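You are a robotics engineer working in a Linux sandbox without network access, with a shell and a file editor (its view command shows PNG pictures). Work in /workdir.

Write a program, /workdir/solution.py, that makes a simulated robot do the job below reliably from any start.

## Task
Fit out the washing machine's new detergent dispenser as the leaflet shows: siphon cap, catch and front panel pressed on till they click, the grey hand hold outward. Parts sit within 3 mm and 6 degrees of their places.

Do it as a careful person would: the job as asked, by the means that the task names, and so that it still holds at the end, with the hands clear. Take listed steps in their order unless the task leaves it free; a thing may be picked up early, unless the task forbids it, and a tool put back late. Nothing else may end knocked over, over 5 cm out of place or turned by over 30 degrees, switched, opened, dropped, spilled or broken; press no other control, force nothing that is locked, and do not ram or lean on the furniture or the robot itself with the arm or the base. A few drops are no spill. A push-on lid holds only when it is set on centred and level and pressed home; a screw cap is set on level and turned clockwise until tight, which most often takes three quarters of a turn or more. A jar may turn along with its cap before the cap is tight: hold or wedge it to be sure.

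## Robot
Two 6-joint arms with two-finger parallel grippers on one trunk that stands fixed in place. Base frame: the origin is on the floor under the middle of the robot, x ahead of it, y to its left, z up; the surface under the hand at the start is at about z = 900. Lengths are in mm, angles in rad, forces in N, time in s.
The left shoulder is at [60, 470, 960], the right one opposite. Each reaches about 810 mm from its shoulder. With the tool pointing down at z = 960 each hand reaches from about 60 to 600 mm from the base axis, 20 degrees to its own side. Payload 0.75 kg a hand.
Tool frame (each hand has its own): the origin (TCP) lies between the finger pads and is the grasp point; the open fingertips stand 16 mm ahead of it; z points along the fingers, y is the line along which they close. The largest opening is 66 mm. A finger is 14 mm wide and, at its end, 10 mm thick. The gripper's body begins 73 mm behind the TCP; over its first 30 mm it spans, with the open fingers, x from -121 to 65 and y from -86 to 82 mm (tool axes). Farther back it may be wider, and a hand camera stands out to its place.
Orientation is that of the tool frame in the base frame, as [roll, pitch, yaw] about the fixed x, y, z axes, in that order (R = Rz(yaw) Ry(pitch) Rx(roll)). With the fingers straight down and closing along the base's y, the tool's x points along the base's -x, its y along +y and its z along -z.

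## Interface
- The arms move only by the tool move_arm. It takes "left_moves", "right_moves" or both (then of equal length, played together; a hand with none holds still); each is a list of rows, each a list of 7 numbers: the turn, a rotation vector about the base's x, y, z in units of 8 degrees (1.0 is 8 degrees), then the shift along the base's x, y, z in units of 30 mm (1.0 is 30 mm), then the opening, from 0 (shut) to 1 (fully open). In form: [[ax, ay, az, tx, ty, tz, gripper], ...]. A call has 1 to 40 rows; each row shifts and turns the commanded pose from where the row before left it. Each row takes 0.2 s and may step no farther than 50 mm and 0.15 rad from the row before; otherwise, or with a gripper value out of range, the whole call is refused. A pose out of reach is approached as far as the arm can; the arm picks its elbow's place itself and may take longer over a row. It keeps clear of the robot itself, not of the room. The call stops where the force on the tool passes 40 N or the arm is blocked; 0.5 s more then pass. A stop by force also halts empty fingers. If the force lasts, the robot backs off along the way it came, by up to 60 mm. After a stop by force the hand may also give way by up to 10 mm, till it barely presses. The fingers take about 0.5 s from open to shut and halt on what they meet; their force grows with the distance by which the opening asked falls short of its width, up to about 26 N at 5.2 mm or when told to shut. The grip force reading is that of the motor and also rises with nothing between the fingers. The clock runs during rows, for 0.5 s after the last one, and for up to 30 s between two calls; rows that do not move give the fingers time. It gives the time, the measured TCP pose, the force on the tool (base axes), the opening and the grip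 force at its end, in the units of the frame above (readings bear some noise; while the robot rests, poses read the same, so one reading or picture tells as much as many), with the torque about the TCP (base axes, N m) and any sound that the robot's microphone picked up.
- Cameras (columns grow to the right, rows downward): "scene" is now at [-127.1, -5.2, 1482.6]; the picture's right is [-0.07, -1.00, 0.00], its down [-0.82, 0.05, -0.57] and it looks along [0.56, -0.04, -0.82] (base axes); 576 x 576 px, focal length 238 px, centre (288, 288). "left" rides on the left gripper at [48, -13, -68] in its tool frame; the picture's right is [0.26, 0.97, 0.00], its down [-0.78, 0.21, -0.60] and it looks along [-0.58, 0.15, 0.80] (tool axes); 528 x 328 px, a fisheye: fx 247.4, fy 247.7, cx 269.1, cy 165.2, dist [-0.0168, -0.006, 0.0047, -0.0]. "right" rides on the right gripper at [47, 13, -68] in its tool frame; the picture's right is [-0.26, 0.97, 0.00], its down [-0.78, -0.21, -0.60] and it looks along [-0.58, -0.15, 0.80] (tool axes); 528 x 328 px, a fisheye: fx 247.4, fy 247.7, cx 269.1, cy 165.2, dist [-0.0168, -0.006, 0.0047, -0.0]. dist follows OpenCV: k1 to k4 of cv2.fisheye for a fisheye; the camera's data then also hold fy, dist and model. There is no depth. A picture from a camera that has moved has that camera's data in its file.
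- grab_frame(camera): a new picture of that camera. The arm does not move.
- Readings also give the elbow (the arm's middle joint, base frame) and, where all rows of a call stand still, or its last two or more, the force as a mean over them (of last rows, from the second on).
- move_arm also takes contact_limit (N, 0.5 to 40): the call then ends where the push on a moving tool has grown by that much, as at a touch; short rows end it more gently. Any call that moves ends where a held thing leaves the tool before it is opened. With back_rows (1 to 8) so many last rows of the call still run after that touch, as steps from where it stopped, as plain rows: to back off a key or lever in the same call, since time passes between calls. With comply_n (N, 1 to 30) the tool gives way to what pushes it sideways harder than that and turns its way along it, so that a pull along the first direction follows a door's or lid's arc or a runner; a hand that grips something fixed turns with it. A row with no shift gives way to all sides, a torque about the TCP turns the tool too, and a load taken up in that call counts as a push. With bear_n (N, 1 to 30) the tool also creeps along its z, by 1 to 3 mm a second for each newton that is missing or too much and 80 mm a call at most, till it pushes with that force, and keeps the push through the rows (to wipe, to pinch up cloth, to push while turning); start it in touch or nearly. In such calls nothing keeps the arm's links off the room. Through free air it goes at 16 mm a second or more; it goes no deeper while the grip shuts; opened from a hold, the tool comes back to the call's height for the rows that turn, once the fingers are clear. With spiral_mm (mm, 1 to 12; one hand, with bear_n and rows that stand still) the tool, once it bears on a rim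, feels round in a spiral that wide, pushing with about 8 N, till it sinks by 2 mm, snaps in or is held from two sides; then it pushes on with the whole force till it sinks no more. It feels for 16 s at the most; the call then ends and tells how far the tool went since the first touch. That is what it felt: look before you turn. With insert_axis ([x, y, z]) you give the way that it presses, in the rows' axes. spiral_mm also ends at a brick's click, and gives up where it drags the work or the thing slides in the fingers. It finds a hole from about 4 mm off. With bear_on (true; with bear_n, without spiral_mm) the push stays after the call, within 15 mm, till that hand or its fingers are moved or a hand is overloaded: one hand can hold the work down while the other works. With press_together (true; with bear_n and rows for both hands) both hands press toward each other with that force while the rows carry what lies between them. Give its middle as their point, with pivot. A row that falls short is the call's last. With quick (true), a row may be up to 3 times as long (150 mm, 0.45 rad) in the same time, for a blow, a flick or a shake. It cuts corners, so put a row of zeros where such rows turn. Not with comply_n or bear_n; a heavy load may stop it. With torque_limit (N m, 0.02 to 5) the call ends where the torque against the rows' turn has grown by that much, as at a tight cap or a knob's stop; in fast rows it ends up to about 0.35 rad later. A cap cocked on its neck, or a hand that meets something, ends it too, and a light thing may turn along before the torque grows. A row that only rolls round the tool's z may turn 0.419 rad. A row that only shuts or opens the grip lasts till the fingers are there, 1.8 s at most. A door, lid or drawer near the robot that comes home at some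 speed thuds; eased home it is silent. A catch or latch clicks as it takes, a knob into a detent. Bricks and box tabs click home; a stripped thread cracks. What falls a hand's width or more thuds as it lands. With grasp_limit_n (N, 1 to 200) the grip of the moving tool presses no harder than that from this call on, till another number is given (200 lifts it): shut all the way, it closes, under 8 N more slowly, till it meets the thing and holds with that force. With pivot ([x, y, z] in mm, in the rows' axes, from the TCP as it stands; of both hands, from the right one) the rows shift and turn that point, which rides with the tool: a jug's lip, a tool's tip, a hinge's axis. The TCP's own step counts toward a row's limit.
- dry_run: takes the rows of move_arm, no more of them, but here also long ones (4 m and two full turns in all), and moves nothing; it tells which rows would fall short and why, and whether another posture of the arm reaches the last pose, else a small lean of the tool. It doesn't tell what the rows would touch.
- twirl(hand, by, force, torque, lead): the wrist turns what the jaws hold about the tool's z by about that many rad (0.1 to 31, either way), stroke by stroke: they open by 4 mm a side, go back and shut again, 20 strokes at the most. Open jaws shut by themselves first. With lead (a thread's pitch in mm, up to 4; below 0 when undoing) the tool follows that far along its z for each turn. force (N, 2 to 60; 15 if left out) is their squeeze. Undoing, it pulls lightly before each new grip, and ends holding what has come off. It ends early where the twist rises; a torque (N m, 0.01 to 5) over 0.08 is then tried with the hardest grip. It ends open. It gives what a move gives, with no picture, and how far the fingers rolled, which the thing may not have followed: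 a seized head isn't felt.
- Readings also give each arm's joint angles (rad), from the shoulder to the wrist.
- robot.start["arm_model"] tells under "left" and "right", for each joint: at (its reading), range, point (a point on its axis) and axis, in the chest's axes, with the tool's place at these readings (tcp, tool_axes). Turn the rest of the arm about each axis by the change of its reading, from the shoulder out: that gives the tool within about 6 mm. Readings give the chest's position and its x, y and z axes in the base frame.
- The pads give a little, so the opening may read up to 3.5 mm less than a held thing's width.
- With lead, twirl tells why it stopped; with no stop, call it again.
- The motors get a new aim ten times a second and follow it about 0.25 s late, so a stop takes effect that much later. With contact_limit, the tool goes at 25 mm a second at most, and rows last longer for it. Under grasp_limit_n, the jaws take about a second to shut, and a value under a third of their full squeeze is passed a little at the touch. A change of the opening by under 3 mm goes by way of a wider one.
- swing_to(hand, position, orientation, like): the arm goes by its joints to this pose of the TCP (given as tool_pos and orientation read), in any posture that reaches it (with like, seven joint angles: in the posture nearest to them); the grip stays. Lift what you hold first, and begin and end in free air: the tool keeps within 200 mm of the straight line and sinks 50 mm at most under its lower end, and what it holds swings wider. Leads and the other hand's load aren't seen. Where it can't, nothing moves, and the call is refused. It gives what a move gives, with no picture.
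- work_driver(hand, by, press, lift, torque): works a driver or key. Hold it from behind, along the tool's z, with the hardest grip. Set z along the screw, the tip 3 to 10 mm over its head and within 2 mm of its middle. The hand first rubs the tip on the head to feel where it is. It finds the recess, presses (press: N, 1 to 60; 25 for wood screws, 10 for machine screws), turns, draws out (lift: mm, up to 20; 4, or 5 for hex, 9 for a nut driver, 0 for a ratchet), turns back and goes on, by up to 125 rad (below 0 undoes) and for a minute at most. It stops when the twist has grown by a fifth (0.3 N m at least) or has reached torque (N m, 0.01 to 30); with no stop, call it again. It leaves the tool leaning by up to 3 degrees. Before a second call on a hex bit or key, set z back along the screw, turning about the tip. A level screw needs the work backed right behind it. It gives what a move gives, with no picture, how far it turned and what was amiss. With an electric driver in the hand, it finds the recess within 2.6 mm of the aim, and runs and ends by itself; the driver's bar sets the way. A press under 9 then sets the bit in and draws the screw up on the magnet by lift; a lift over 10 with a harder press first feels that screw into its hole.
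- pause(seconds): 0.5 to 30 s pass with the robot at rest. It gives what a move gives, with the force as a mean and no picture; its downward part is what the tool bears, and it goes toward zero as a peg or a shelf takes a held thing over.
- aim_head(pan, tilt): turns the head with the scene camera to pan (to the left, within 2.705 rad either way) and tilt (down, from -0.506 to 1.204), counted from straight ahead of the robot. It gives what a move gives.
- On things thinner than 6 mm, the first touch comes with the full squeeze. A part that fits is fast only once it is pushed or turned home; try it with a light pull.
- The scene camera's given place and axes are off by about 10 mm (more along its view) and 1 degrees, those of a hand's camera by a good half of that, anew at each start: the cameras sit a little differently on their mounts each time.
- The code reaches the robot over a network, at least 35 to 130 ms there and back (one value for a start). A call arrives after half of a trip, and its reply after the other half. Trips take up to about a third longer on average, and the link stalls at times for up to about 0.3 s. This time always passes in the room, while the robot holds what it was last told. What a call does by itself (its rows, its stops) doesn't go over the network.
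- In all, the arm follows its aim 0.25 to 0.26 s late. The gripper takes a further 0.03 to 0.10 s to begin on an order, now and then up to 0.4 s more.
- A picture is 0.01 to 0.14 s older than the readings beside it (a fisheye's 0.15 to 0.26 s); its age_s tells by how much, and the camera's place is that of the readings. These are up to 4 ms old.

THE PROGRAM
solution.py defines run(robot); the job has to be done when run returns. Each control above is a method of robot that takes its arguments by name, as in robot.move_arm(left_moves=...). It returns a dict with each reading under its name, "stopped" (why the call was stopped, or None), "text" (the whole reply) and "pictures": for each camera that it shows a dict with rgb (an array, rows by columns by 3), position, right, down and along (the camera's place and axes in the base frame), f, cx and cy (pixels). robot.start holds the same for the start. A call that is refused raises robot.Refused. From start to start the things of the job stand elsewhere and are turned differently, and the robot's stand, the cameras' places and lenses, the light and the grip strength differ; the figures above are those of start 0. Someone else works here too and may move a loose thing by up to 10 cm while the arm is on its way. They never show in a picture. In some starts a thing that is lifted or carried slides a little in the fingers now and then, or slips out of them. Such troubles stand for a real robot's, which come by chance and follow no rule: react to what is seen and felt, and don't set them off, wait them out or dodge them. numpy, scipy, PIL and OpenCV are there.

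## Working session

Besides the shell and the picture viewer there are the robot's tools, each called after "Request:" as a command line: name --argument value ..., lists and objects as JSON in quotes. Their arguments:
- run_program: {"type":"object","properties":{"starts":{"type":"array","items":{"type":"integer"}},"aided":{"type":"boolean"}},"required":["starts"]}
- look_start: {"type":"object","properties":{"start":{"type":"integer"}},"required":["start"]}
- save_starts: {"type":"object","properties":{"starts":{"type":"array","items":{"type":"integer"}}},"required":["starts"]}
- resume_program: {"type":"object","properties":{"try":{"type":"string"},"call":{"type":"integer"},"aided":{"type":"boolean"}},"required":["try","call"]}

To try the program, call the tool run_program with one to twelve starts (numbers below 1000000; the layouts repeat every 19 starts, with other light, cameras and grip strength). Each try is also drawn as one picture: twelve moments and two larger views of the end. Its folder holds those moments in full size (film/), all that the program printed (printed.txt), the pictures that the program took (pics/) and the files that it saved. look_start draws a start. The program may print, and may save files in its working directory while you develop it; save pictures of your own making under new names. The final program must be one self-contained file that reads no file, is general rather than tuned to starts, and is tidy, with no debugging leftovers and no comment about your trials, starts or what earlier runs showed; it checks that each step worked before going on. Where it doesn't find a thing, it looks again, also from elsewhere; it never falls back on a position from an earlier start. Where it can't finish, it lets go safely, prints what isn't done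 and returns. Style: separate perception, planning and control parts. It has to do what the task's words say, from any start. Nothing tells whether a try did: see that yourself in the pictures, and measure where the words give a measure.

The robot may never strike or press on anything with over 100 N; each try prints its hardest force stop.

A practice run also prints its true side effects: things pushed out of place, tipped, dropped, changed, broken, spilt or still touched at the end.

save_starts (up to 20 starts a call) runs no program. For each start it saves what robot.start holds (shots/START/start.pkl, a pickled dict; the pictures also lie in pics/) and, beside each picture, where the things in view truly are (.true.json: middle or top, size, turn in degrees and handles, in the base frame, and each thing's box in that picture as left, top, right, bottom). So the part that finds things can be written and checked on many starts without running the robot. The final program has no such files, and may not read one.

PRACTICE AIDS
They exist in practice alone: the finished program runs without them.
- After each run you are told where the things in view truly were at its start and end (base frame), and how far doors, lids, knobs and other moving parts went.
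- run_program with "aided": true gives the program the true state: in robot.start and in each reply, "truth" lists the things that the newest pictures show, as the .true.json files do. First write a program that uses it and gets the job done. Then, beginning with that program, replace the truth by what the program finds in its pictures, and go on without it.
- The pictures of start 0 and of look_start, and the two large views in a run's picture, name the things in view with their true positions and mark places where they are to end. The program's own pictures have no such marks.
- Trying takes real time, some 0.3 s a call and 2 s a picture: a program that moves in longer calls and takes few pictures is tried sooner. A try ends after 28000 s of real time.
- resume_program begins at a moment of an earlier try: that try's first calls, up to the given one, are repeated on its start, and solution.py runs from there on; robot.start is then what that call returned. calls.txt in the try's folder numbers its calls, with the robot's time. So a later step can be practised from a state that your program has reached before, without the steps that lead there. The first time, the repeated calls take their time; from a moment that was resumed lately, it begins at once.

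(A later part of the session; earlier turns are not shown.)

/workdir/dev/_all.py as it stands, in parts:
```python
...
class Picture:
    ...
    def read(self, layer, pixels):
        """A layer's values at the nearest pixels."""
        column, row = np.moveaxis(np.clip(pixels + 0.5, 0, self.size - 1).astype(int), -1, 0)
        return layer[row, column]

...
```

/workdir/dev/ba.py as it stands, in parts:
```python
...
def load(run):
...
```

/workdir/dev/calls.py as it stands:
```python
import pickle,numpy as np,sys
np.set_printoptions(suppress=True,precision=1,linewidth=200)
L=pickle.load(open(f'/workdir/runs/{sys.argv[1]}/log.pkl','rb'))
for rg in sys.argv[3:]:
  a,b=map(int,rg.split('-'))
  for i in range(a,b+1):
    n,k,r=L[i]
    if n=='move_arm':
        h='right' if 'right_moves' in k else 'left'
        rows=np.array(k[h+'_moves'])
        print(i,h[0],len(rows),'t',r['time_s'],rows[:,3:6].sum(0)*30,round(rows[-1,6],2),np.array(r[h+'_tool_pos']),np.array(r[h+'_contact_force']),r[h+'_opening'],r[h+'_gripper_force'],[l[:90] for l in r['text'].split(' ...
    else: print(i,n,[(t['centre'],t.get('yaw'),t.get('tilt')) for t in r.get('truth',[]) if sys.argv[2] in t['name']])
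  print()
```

```bash
cd /workdir && cat > dev/slides.py <<'E'
import pickle,numpy as np,sys,glob,os
from scipy.spatial.transform import Rotation
np.set_printoptions(suppress=True,precision=0,linewidth=200)
NM={'flap':'liquid flap','cap':'siphon','cover':'softener','catch':'release catch','panel':'front panel'}
for pat in sys.argv[1:]:
 for f in sorted(glob.glob(f'/workdir/runs/{pat}*/log.pkl')):
  L=pickle.load(open(f,'rb')); last=L[0][2]; prev={}; out=[]; picks=0; shut={'left':False,'right':False}; n=0
  for i,(nm,k,r) in enumerate(L):
    if nm=='move_arm':
        last=r; h='right' if 'right_moves' in k else 'left'; s=k[h+'_moves'][-1][6]==0
        if s and not shut[h] and r[h+'_opening']>5: picks+=1
        shut[h]=s
        if not s: prev.pop(h,None)
    elif nm=='grab_frame' and k['camera']!='scene':
        h=k['camera']
        if not shut[h]: continue
        p=np.array(last[h+'_tool_pos']); R=Rotation.from_euler('xyz',last[h+'_orientation']).as_matrix()
        c=[(np.linalg.norm(np.array(t['centre'])-p),key,t) for t in r.get('truth',[]) for key,v in NM.items() if v in t['name'] and 'centre' in t]
        if not c: continue
        d,key,t=min(c,key=lambda x:x[0])
        if d>70: continue
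        loc=R.T@(np.array(t['centre'])-p); img=r['pictures'][h]
        if h in prev and prev[h][0]==key:
            dd=R@(loc-prev[h][1])
            if dd[2]<-3.5 or abs(t.get('tilt',0)-prev[h][2])>4: out.append(f"{i}:{key}{dd}t{t.get('tilt')}")
        prev[h]=(key,loc,t.get('tilt',0))
  print(f.split('/')[-2],picks,' '.join(out)[:400])
E
python3 dev/slides.py 019 020 029; cat src/f_counter.py
```

```text
019_start38 7 
019_start39 7 80:flap[ 1. -1. -5.]t1 175:cover[  2.  -0. -10.]t2
019_start41 7 205:cap[-4.  3. -1.]t5
019_start42 7 28:cover[  6.   3. -14.]t4 49:panel[  3. -10.  -5.]t1
019_start43 8 23:cap[2. 2. 0.]t6
020_start44 7 50:panel[ 3.  2. -8.]t2 411:cover[ 2. -7. -4.]t2
020_start45 6 627:cap[ 0. -1. -4.]t3
020_start46 10 165:flap[ -0.  -2. -11.]t3 249:cap[ 2. -1.  0.]t5
020_start47 7 
020_start48 8 115:flap[-1. -1. -6.]t2
020_start49 6 60:flap[ -1.  -3. -13.]t2 304:panel[ -3.  -4. -16.]t3
020_start50 6 27:panel[ 2. -3. -9.]t1 65:flap[-0. -1. -2.]t12 73:flap[ 1. -1. -4.]t12 77:flap[-1. -0. -5.]t10 81:flap[ 1. -1. -7.]t8 83:flap[-0.  1.  1.]t14 90:flap[-2.  0.  1.]t5 188:cover[  3.   3. -11.]t2 614:panel[-0. -0. -5.]t1
020_start51 8 151:cap[ 4. -6. -4.]t8 338:catch[ 3. -1. -6.]t2
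020_start52 7 
020_start53 6 
029_start54 35 48:panel[ 0.  4. -6.]t1 285:cap[0. 0. 0.]t12 287:cap[ 0.  0. -1.]t4 323:cover[  1.  -2. -13.]t2
029_start55 3 856:cap[-2. -0. -3.]t22 883:cap[2. 2. 1.]t8
029_start56 9 24:panel[-10.   3.  -5.]t2 89:panel[-6. -1. -7.]t0 188:cover[  2.   8. -13.]t4 244:panel[  0.  15. -11.]t4
029_start57 6 63:flap[-2. -2.  0.]t12 71:flap[ -2.   0. -10.]t9 73:flap[ 5.  0. -0.]t4 230:panel[ -1.  -2. -10.]t2 264:panel[ 0.  2. -8.]t0
029_start58 7 
029_start59 3 46:panel[ 3. -3. -5.]t3
029_start60 3 
029_start61 7 27:cover[ 7.  3. -6.]t1 174:catch[ 3.  3. -4.]t8 214:panel[ 1. -0. -6.]t2
class Counter:
    """Where the counter ends and what else stands on it, as a scene picture shows it.
    A wary map takes more things for tall, and asks for more room beside them."""
    PACE = 10.0
    AXES = np.arange(150, 900, PACE), np.arange(-1000, 900, PACE), COUNTER + np.arange(0, 450, PACE)
    LIP = 8.0  # the counter's front face makes it seem to reach this much nearer
    FLAT, TALL, LEAFLET_WIDTH = 2, 28, 25  # in cells
    LEAFLET_SLOPE = 1.9

    def __init__(self, world, picture, wary):
        self.low, self.margin = (8, 12.0) if wary else (12, -8.0)
        from_base = inverse(world.camera("scene"))
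        for kind in world.things:
            picture.explained |= picture.cover(
                apply(from_base @ world.place(kind), kind.shape.outline), 4)
        wood, cloth, other = self._sort(picture)
        cells = np.stack(np.meshgrid(*self.AXES, indexing="ij"), -1)
        pixels = picture.project(apply(from_base, cells))
        ahead = pixels[:, np.abs(self.AXES[1] + 100) < 300, 0]
        self.edge = self._edge(picture.read(wood | picture.explained, ahead).mean(1))
        height = self._heights(picture.read(other, pixels), picture.read(cloth, pixels[:, :, 0]))
        free = np.arange(len(self.AXES[2])) >= height[..., None]
        self.room = distance_transform_edt(free, self.PACE) - self.PACE / 2

    @staticmethod
    def _sort(picture):
        """The pixels of bare wood, of cloth, and of other things that are not the job's."""
        unknown = ~picture.explained
        wood, cloth = (cv2.medianBlur(np.float32(picture.share[colour]), 3)
                       for colour in ("wood", "cloth"))
        plainly = cv2.erode(np.uint8((wood + cloth < 0.35) & unknown), np.ones((4, 4)))
        wood, cloth = wood > 0.6, cloth > 0.6
        other = cv2.morphologyEx(np.uint8(~wood & ~cloth & unknown), cv2.MORPH_CLOSE, np.ones((7, 7)))
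        other = cv2.morphologyEx(other, cv2.MORPH_OPEN, np.ones((4, 4))) > 0
        return wood, cloth & unknown, other & (cv2.dilate(plainly, np.ones((25, 13))) > 0) & unknown

    def _edge(self, bare):
        """Where the wood begins, from its share in each row of cells."""
        first = np.argmax((bare > 0.5)[:-7] & (np.convolve(bare, np.ones(8), "valid") > 4))
        return self.AXES[0][first + 2] + self.LIP - self.PACE * (
            0.5 + np.minimum(2 * bare[max(first - 1, 0):first + 2], 1).sum())

    def _heights(self, covered, cloth):
        """How high things stand on each cell. A thing is no higher than its upright is covered,
        and a low one covers as much again by its depth; but a tall one may be of clear glass."""
        height = np.logical_and.accumulate(covered, axis=2).sum(2)
        height[self.AXES[0] < self.edge + 30] = 0
        tall = cv2.dilate(np.uint8(height > self.low), np.ones((9, 9))) > 0
        tall &= height > self.FLAT
        # What is tall and wide, near the front, is the leaflet: it leans back from its foot.
        foot = tall.argmax(0)
        near = tall.any(0) & (self.AXES[0][foot] < self.edge + 150)
        leaflet = cv2.morphologyEx(np.uint8(near)[None], cv2.MORPH_OPEN, np.ones((1, self.LEAFLET_WIDTH)))
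        leaning = self.LEAFLET_SLOPE * (np.arange(len(height))[:, None] - foot + 3)
        top = np.minimum(np.where(leaflet, leaning, np.inf), self.TALL)
        height = np.where(tall, top, np.maximum(height / 2, np.minimum(height, self.FLAT)))
        return np.maximum(height, self.FLAT * (cloth & (self.AXES[0] > self.edge + 30)[:, None]))

    def distance(self, points):
        """How far the points are from all that stands on the counter besides the job's things."""
        cell = np.rint((points - [axis[0] for axis in self.AXES]) / self.PACE)
        cell = np.clip(cell, 0, np.array(self.room.shape) - 1)
        return self.room[tuple(np.moveaxis(cell.astype(int), -1, 0))]
```

```bash
cd /workdir && python3 - <<'E'
s=open('dev/slides.py').read()
s=s.replace("        if not s: prev.pop(h,None)\n","        if not s: prev.pop(h,None)\n        if s and len(k[h+'_moves'])==3 and not np.any(np.array(k[h+'_moves'])[:,:6]): first[h]=True\n")
s=s.replace("        if not shut[h]: continue\n","").replace("picks=0;","picks=0; first={};")
s=s.replace("if h in prev and prev[h][0]==key:","if shut[h] and h in prev and prev[h][0]==key:")
s=s.replace("if dd[2]<-3.5 or abs(t.get('tilt',0)-prev[h][2])>4: out.append(f\"{i}:{key}{dd}t{t.get('tilt')}\")","if dd[2]<-3.5: out.append(f\"{i}{'^' if first.get(h) else ':'}{key}{-dd[2]:.0f}/{np.linalg.norm(dd):.0f}\")\n            first[h]=False")
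open('dev/slides.py','w').write(s)
E
python3 dev/slides.py 019 020 029; cat src/b_robot.py
```

```text
019_start38 7 142^cover5/5
019_start39 7 80:flap5/5 175:cover10/10
019_start41 7 
019_start42 7 28:cover14/16 49:panel5/12
019_start43 8 
020_start44 7 50:panel8/9 411:cover4/8
020_start45 6 627:cap4/4
020_start46 10 165:flap11/11
020_start47 7 
020_start48 8 115:flap6/6
020_start49 6 60:flap13/14 140^cover6/6 304:panel16/17
020_start50 6 27:panel9/10 73:flap4/4 77:flap5/5 81:flap7/8 188:cover11/12 614:panel5/5
020_start51 8 151:cap4/9 338:catch6/6
020_start52 7 
020_start53 6 
029_start54 35 48:panel6/7 323:cover13/13 560^panel25/25 663^panel21/21 885^panel5/5 948^panel9/9
029_start55 3 
029_start56 9 24:panel5/12 89:panel7/10 188:cover13/15 244:panel11/19
029_start57 6 71:flap10/11 230:panel10/10 264:panel8/9
029_start58 7 
029_start59 3 46:panel5/7
029_start60 3 
029_start61 7 27:cover6/9 174:catch4/6 214:panel6/6
# =============================================================================
# Geometry: the robot
# =============================================================================
HANDS = ("left", "right")
OTHER = {"left": "right", "right": "left"}
SHOULDER = {"left": np.array([60.0, 470.0, 960.0]), "right": np.array([60.0, -470.0, 960.0])}
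UPPER_ARM, FOREARM, HAND_LENGTH = np.array([60.0, 0.0, 300.0]), 300.0, 200.0
JOINT_LOW = np.array([-1.6, -1.2, 0.50, -1.5, 0.30, -2.85])
JOINT_HIGH = np.array([1.6, 1.15, 2.85, 1.5, 2.10, 2.85])
FULLY_OPEN = 66.0
DOWN = np.diag([-1.0, 1.0, -1.0])
TIP_X = 2.7  # the middle of the fingertips, along the tool's x
PAD = np.array([2.0, 0.0, 9.0])  # where the fingers hold, in the tool frame


def chain(hand, joints):
    """Tool pose, elbow and wrist for one set of joint angles or for many."""
    q = np.moveaxis(np.asarray(joints, float), -1, 0)
    swing = about(Z, q[0])
    elbow = SHOULDER[hand] + swing @ about(Y, q[1]) @ UPPER_ARM
    forearm = swing @ about(Y, q[1] + q[2])
    wrist = elbow + forearm[..., 2] * FOREARM
    rotation = forearm @ about(Z, q[3]) @ about(Y, q[4]) @ about(Z, q[5])
    return pose(wrist + rotation[..., 2] * HAND_LENGTH, rotation), elbow, wrist


def tool_at(hand, joints):
    return chain(hand, joints)[0]


def joints_for(hand, tool):
    """Elbow-up joint angles; for a pose out of reach the arm comes out straight."""
    wrist = tool[..., :3, 3] - tool[..., :3, 2] * HAND_LENGTH - SHOULDER[hand]
    upper, kink = length(UPPER_ARM), np.arctan2(UPPER_ARM[0], UPPER_ARM[2])
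    cosine = (length(wrist) ** 2 - upper ** 2 - FOREARM ** 2) / (2 * upper * FOREARM)
    bend = np.arccos(np.clip(cosine, -1, 1))
    swing = np.arctan2(wrist[..., 1], wrist[..., 0])
    pitch = (np.arctan2(length(wrist[..., :2]), wrist[..., 2])
             - np.arctan2(FOREARM * np.sin(bend), upper + FOREARM * np.cos(bend)))
    rest = about(Y, -pitch - bend) @ about(Z, -swing) @ tool[..., :3, :3]
    return np.stack([swing, pitch - kink, bend + kink,
                     np.arctan2(rest[..., 1, 2], rest[..., 0, 2]),
                     np.arccos(np.clip(rest[..., 2, 2], -1, 1)),
                     np.arctan2(rest[..., 2, 1], -rest[..., 2, 0])], -1)


def room_in(joints):
    """How far the joint nearest to the end of its working range is from it."""
    return np.minimum(joints - JOINT_LOW, JOINT_HIGH - joints).min(-1)


def jacobian(hand, joints):
    tools = tool_at(hand, joints + 1e-5 * np.eye(7, 6, -1))
    return np.array([step_between(tools[0], tool) for tool in tools[1:]]).T / 1e-5


def nod_step(hand, tool, rise):
    """The change of the joint angles by which the shoulder alone raises the tool so much."""
    return np.eye(6)[1] * rise / jacobian(hand, joints_for(hand, tool))[2, 1]


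def _finger_hulls():
    """One finger, with y counted outward from its pad."""
    wedge = [(x, y, 16) for x in (-4.85, 4.85) for y in (0, 2.3)]
    wedge += [(17, 5.4, -40), (16.3, 25, -39), (-26, 5.9, -45), (-26, 22, -45)]
    root = [(x, y, z) for x, z in ((17, -39), (-26, -44), (-33, -66), (17, -76), (-33, -76))
            for y in (0.097 * (16 - z), 27)]
    knuckle = [(14.5 + 10.5 * np.cos(a), y, 10.5 * np.sin(a) - 52)
               for a in np.arange(12) * np.pi / 6 for y in (6, 26.5)]
    return [Hull(np.array(points) + TIP_X * X) for points in (wedge, root, knuckle)]


FINGER = _finger_hulls()
HAND_BODY = Shape([(-45, 32, -88, 88, -108, -75, 0), (-123, -30, -30, 30, -130, -90, 0)],
                  [(0, 0, 42, -240, -100, 0)], spacing=20)


def hand_hides(points, eye, opening, margin, body=True):
    """Which points a hand hides from an eye, all in its tool frame."""
    eye = eye + 0 * points
    hidden = HAND_BODY.crosses(points, eye, margin) if body else np.zeros(len(points), bool)
    for side, hull in itertools.product((-1, 1), FINGER):
        ends = [a * (1, side, 1) - opening / 2 * Y for a in (points, eye)]
        hidden |= hull.crosses(*ends, margin)
    return hidden


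def finger_edges(opening):
    """The outlines of both fingers that their own camera sees."""
    rows = []
    for side in (-1, 1):
        corners = np.array([(4.85, 0, 16), (-4.85, 0, 16), (-26.06, 5.75, -45),
                            (4.85, 2.3, 16), (13.3, 19.09, -24.5)])
        corners = (corners + (TIP_X, opening / 2, 0)) * (1, side, 1)
        for a, b, inward, count in ((0, 1, -Z, 10), (3, 4, -side * Y, 40), (1, 2, X, 40)):
            share = (np.arange(count)[:, None] + 0.5) / count
            along = corners[b] - corners[a]
            rows.append((corners[a] + share * along, unit(along) + 0 * share, inward + 0 * share,
                         np.ones(count, bool), np.zeros(count, bool)))
    return Edges(*(np.concatenate(column) for column in zip(*rows)))


def hand_balls(opening):
    """Balls (x, y, z, radius) that fill a hand, in its tool frame."""
    balls = []
    for z, radius in ((11, 5), (3, 5), (-5, 6), (-14, 7), (-26, 9), (-40, 12), (-58, 14)):
        front, back = max(7, 4.85 + 0.22 * (16 - z)), min(-7, -4.85 - 0.35 * (16 - z))
        y = opening / 2 + max(radius, 2.3 + 0.41 * (16 - max(z, -42)) - radius * 0.9)
        balls += [(x + TIP_X, side * y, z, radius) for side in (-1, 1)
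                  for x in np.linspace(back + radius, front - radius, 2)]
    balls += [(x, y, -92, 22) for x in (-24, 12) for y in np.linspace(-68, 68, 5)]
    balls += [(46, 0, -90, 22), (-62, 0, -108, 28), (-98, 0, -108, 28)]
    balls += [(0, 0, z, 44) for z in (-135, -170, -205)]
    return np.array(balls, float)


def carried(frame, balls):
    """Balls (x, y, z, radius) carried by one frame or by many."""
    middles = apply(frame, balls[:, :3])
    return np.concatenate([middles, balls[:, 3:] + 0 * middles[..., :1]], -1)


def arm_balls(hand, joints, tool_balls):
    """Balls that fill an arm and what its tool carries, for each set of joint angles."""
    tool, elbow, wrist = chain(hand, joints)
    links = np.stack([a + (b - a) * share for a, b in ((SHOULDER[hand], elbow), (elbow, wrist))
                      for share in (0.3, 0.45, 0.6, 0.8, 1.0)], -2)
    links = np.concatenate([links, np.full(links.shape[:-1] + (1,), 42.0)], -1)
    return np.concatenate([carried(tool, tool_balls), links], -2)
```

```bash
cd /workdir && cat > dev/pics.py <<'E'
import pickle,numpy as np,sys,cv2
L=pickle.load(open(f'/workdir/runs/{sys.argv[1]}/log.pkl','rb')); ims=[]
for a in sys.argv[2:]:
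    i,*box=a.split(':'); r=L[int(i)][2]; cam=L[int(i)][1]['camera']
    im=cv2.imdecode(r['pictures'][cam]['rgb'],1)[...,::-1]
    if box: x,y,w=map(int,box); im=im[max(0,y-w):y+w,max(0,x-w):x+w]
    im=cv2.resize(im,None,fx=492/im.shape[0],fy=492/im.shape[0],interpolation=cv2.INTER_CUBIC).copy(); cv2.putText(im,i,(5,20),0,0.7,(0,0,255),2); ims.append(im)
rows=[np.hstack(ims[i:i+2]) for i in range(0,len(ims),2)]; W=max(r.shape[1] for r in rows)
cv2.imwrite('/workdir/view/p.png',np.vstack([np.pad(r,((0,0),(0,W-r.shape[1]),(0,0))) for r in rows]))
E
python3 dev/pics.py 029_start60 86 95; python3 dev/calls.py 029_start60 flap 86-95
```

```text
86 grab_frame [([346.0, -54.0, 981.0], -105.0, 1), ([398.0, -391.0, 911.0], -119.0, 0)]
87 r 6 t 189.0 [  2.8   0.9 -27.3] 0.0 [ 342.9  -55.6 1003.4] [-5.2 -7.2  3.9] 8.7 28.1 []
88 r 3 t 198.1 [0. 0. 0.] 0.0 [337.4 -57.2 998.1] [2.5 4.3 3.2] 8.7 27.9 ['stopped in row 3 (right hand): it sank and bears again, or is held from two sides; the com']
89 r 12 t 201.1 [ -5.4  -7.4 -39.7] 0.0 [330.3 -59.  984.5] [ 1.5 11.4 24.5] 8.7 27.8 []
90 r 3 t 202.3 [-10.4  -3.7   7.6] 0.0 [327.3 -64.8 983.5] [ 9.6 18.2 17.4] 8.7 28.2 []
91 r 3 t 203.5 [ -5.5  -6.8 -10.2] 0.0 [323.6 -70.5 982.2] [ 9.9 18.3 24.3] 8.8 27.8 []
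92 r 4 t 205.1 [ 1.5 -3.7 22.5] 0.0 [319.9 -76.9 981.5] [10.5 16.1  7.5] 8.7 27.6 []
93 r 3 t 207.3 [0. 0. 0.] 0.3 [319.8 -76.9 981.8] [-4.3 -7.  -2.9] 19.9 0.0 []
94 r 9 t 209.7 [-2.3 -6.3 51.5] 0.3 [ 316.6  -84.1 1017.5] [ 0.   1.6 -8.7] 19.9 0.1 []
95 grab_frame [([333.0, -79.0, 959.0], -103.0, 43), ([398.0, -391.0, 911.0], -119.0, 0)]
```

View /workdir/view/p.png

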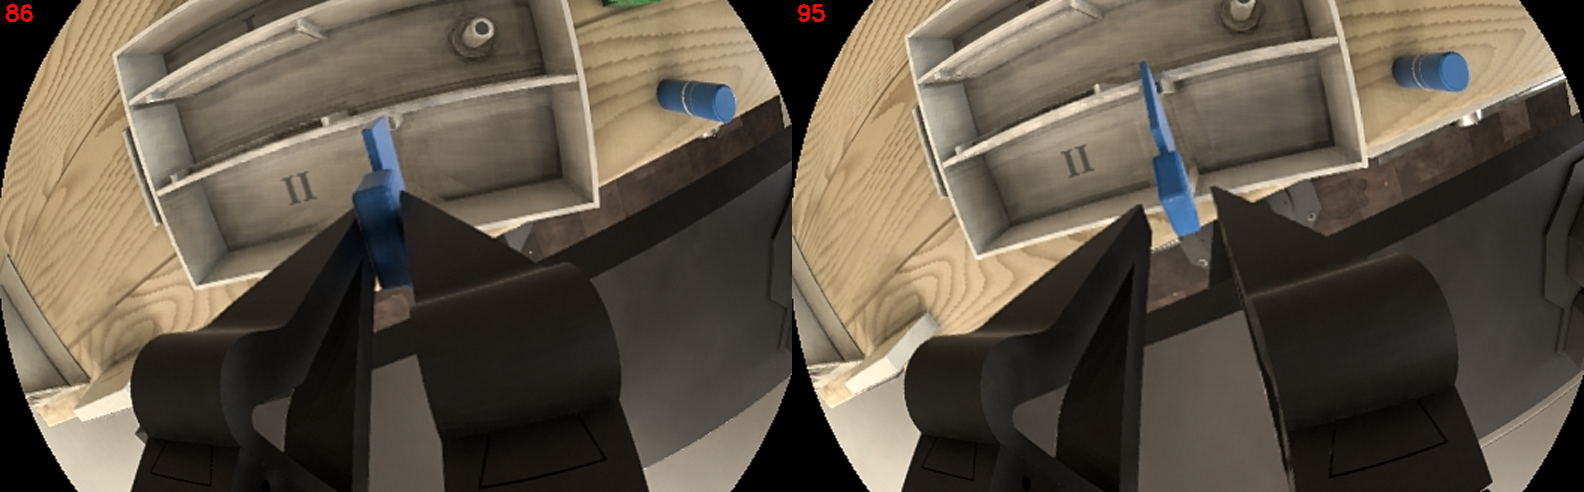

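```bash
cd /workdir && grep -E "MOVE|closed" runs/029_start58/log.txt | head -5; cat > solution.py <<'E'
import numpy as np, re
np.set_printoptions(suppress=True,precision=1,linewidth=200)
def mv(robot,dz,g):
    return robot.move_arm(right_moves=[[0,0,0,0,0,dz/30/5,g]]*5+[[0]*6+[g]])
def show(robot,r,tag):
    T=robot.grab_frame(camera='right').get('truth',[])
    print(tag,r['right_tool_pos'],np.array(r['right_orientation'])*57.3,r['right_opening'],[(t['centre'],t.get('tilt')) for t in T if 'panel' in t['name']])
def run(robot):
    show(robot,robot.start,'start')
    for i in range(4):
        show(robot,mv(robot,45,0),'up'); mv(robot,-45,0); mv(robot,0,0.7); mv(robot,-6,0.7); show(robot,mv(robot,0,0),'shut')
E
```

```text
[12 t=56] MOVE cover right  [483. -390.] 60 lean 12
[22 t=75] closed 9.1 28.0
[32 t=91] MOVE front panel right  [333. -450.] -150 lean 0
[41 t=106] closed 25.1 28.5
[51 t=121] MOVE dispenser left  [358. -120.] -90 lean 24
```

Request:
resume_program --try "029_start58" --call 41 --aided true

```text
start 58: the program ran to its end; ended at 144 s after 29 calls; force stops 0; side effects: dd front is still touched; picture: runs/030_start58/film.png
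truly, at the start (base frame, mm): white detergent dispenser middle [417.0, 104.0, 925.0], turned -45.0 degrees; blue liquid flap middle [366.0, -315.0, 936.0], turned -99.0 degrees; purple softener cover middle [423.0, -107.0, 914.0], turned 11.0 degrees; blue siphon cap middle [461.0, -296.0, 926.0], turned -82.0 degrees; green release catch middle [428.0, -481.0, 911.0], turned 95.0 degrees; dispenser front panel middle [418.0, -173.0, 934.0], turned -87.0 degrees; flap stand middle [366.0, -316.0, 911.0], turned -99.0 degrees; oven mode dial middle [249.0, -360.0, 798.0], turned to 0.0 degrees (shut 0.0, open 270.0); floor spray bottle head middle [639.0, 167.0, 1036.0], turned -78.0 degrees; floor spray bottle trigger middle [632.0, 197.0, 1114.0], turned to -0.0 degrees (shut 0.0, open 20.0); floor spray bottle middle [640.0, 160.0, 1003.0], turned -78.0 degrees; top drawer middle [506.0, 35.0, 772.0], slid to 0.0 (shut 0.0, open 475.0); sponge middle [630.0, -370.0, 916.0]
truly, at the end (base frame, mm): white detergent dispenser middle [417.0, 104.0, 925.0], turned -45.0 degrees; blue liquid flap middle [366.0, -315.0, 936.0], turned -99.0 degrees; purple softener cover middle [482.0, -397.0, 914.0], turned 59.0 degrees; blue siphon cap middle [461.0, -296.0, 926.0], turned -82.0 degrees; green release catch middle [428.0, -481.0, 911.0], turned 95.0 degrees; dispenser front panel middle [418.0, -171.0, 934.0], turned -87.0 degrees; flap stand middle [366.0, -316.0, 911.0], turned -99.0 degrees; top drawer middle [506.0, 35.0, 772.0], slid to 0.0 (shut 0.0, open 475.0); microfibre cloth middle [700.0, -130.0, 906.0]; oven mode dial middle [249.0, -360.0, 798.0], turned to 0.0 degrees (shut 0.0, open 270.0); sponge middle [630.0, -370.0, 916.0]; leaflet middle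 [419.0, 565.0, 1033.0], turned -92.0 degrees; second drawer middle [506.0, 35.0, 630.0], slid to 0.0 (shut 0.0, open 475.0); floor spray bottle middle [640.0, 160.0, 1003.0], turned -78.0 degrees; floor spray bottle head middle [639.0, 167.0, 1036.0], turned -78.0 degrees
truly, parts that move: oven mode dial turns from 0 (shut) to 270 (open) degrees: 0 at the start, 0 to 0 on the way, 0 at the end; floor spray bottle trigger turns from 0 (shut) to 20 (open) degrees: -0 at the start, -0 to -0 on the way, -0 at the end; top drawer slides from 0 (shut) to 475 (open) mm: 0 at the start, 0 to 0 on the way, 0 at the end; oven temperature dial turns from 0 (shut) to 260 (open) degrees: 0 at the start, 0 to 0 on the way, 0 at the end; second drawer slides from 0 (shut) to 475 (open) mm: 0 at the start, 0 to 0 on the way, 0 at the end
start [420.5, -170.1, 961.4] [ 179.2   -0.5 -175.6] 25.4 [([418.0, -172.0, 934.0], 1)]
up [418.7, -171.0, 993.1] [-180.    -1.7 -175.5] 25.4 [([416.0, -173.0, 966.0], 2)]
shut [419.0, -170.3, 955.1] [ 179.1   -0.7 -175.6] 25.2 [([417.0, -171.0, 934.0], 0)]
up [418.2, -170.3, 987.6] [-180.    -1.9 -175.6] 25.2 [([416.0, -172.0, 967.0], 2)]
shut [418.4, -170.0, 948.2] [ 179.2   -0.7 -175.7] 25.4 [([417.0, -171.0, 934.0], 0)]
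up [417.6, -170.6, 977.9] [-179.9   -2.  -175.6] 25.4 [([416.0, -172.0, 964.0], 2)]
shut [418.6, -170.0, 942.9] [ 179.2   -0.6 -175.8] 25.5 [([418.0, -171.0, 934.0], 0)]
up [418.2, -170.9, 971.9] [-179.6   -2.  -175.7] 25.5 [([417.0, -172.0, 963.0], 2)]
shut [418.8, -169.9, 937.6] [ 179.2   -0.5 -175.7] 25.5 [([418.0, -171.0, 934.0], 0)]
```

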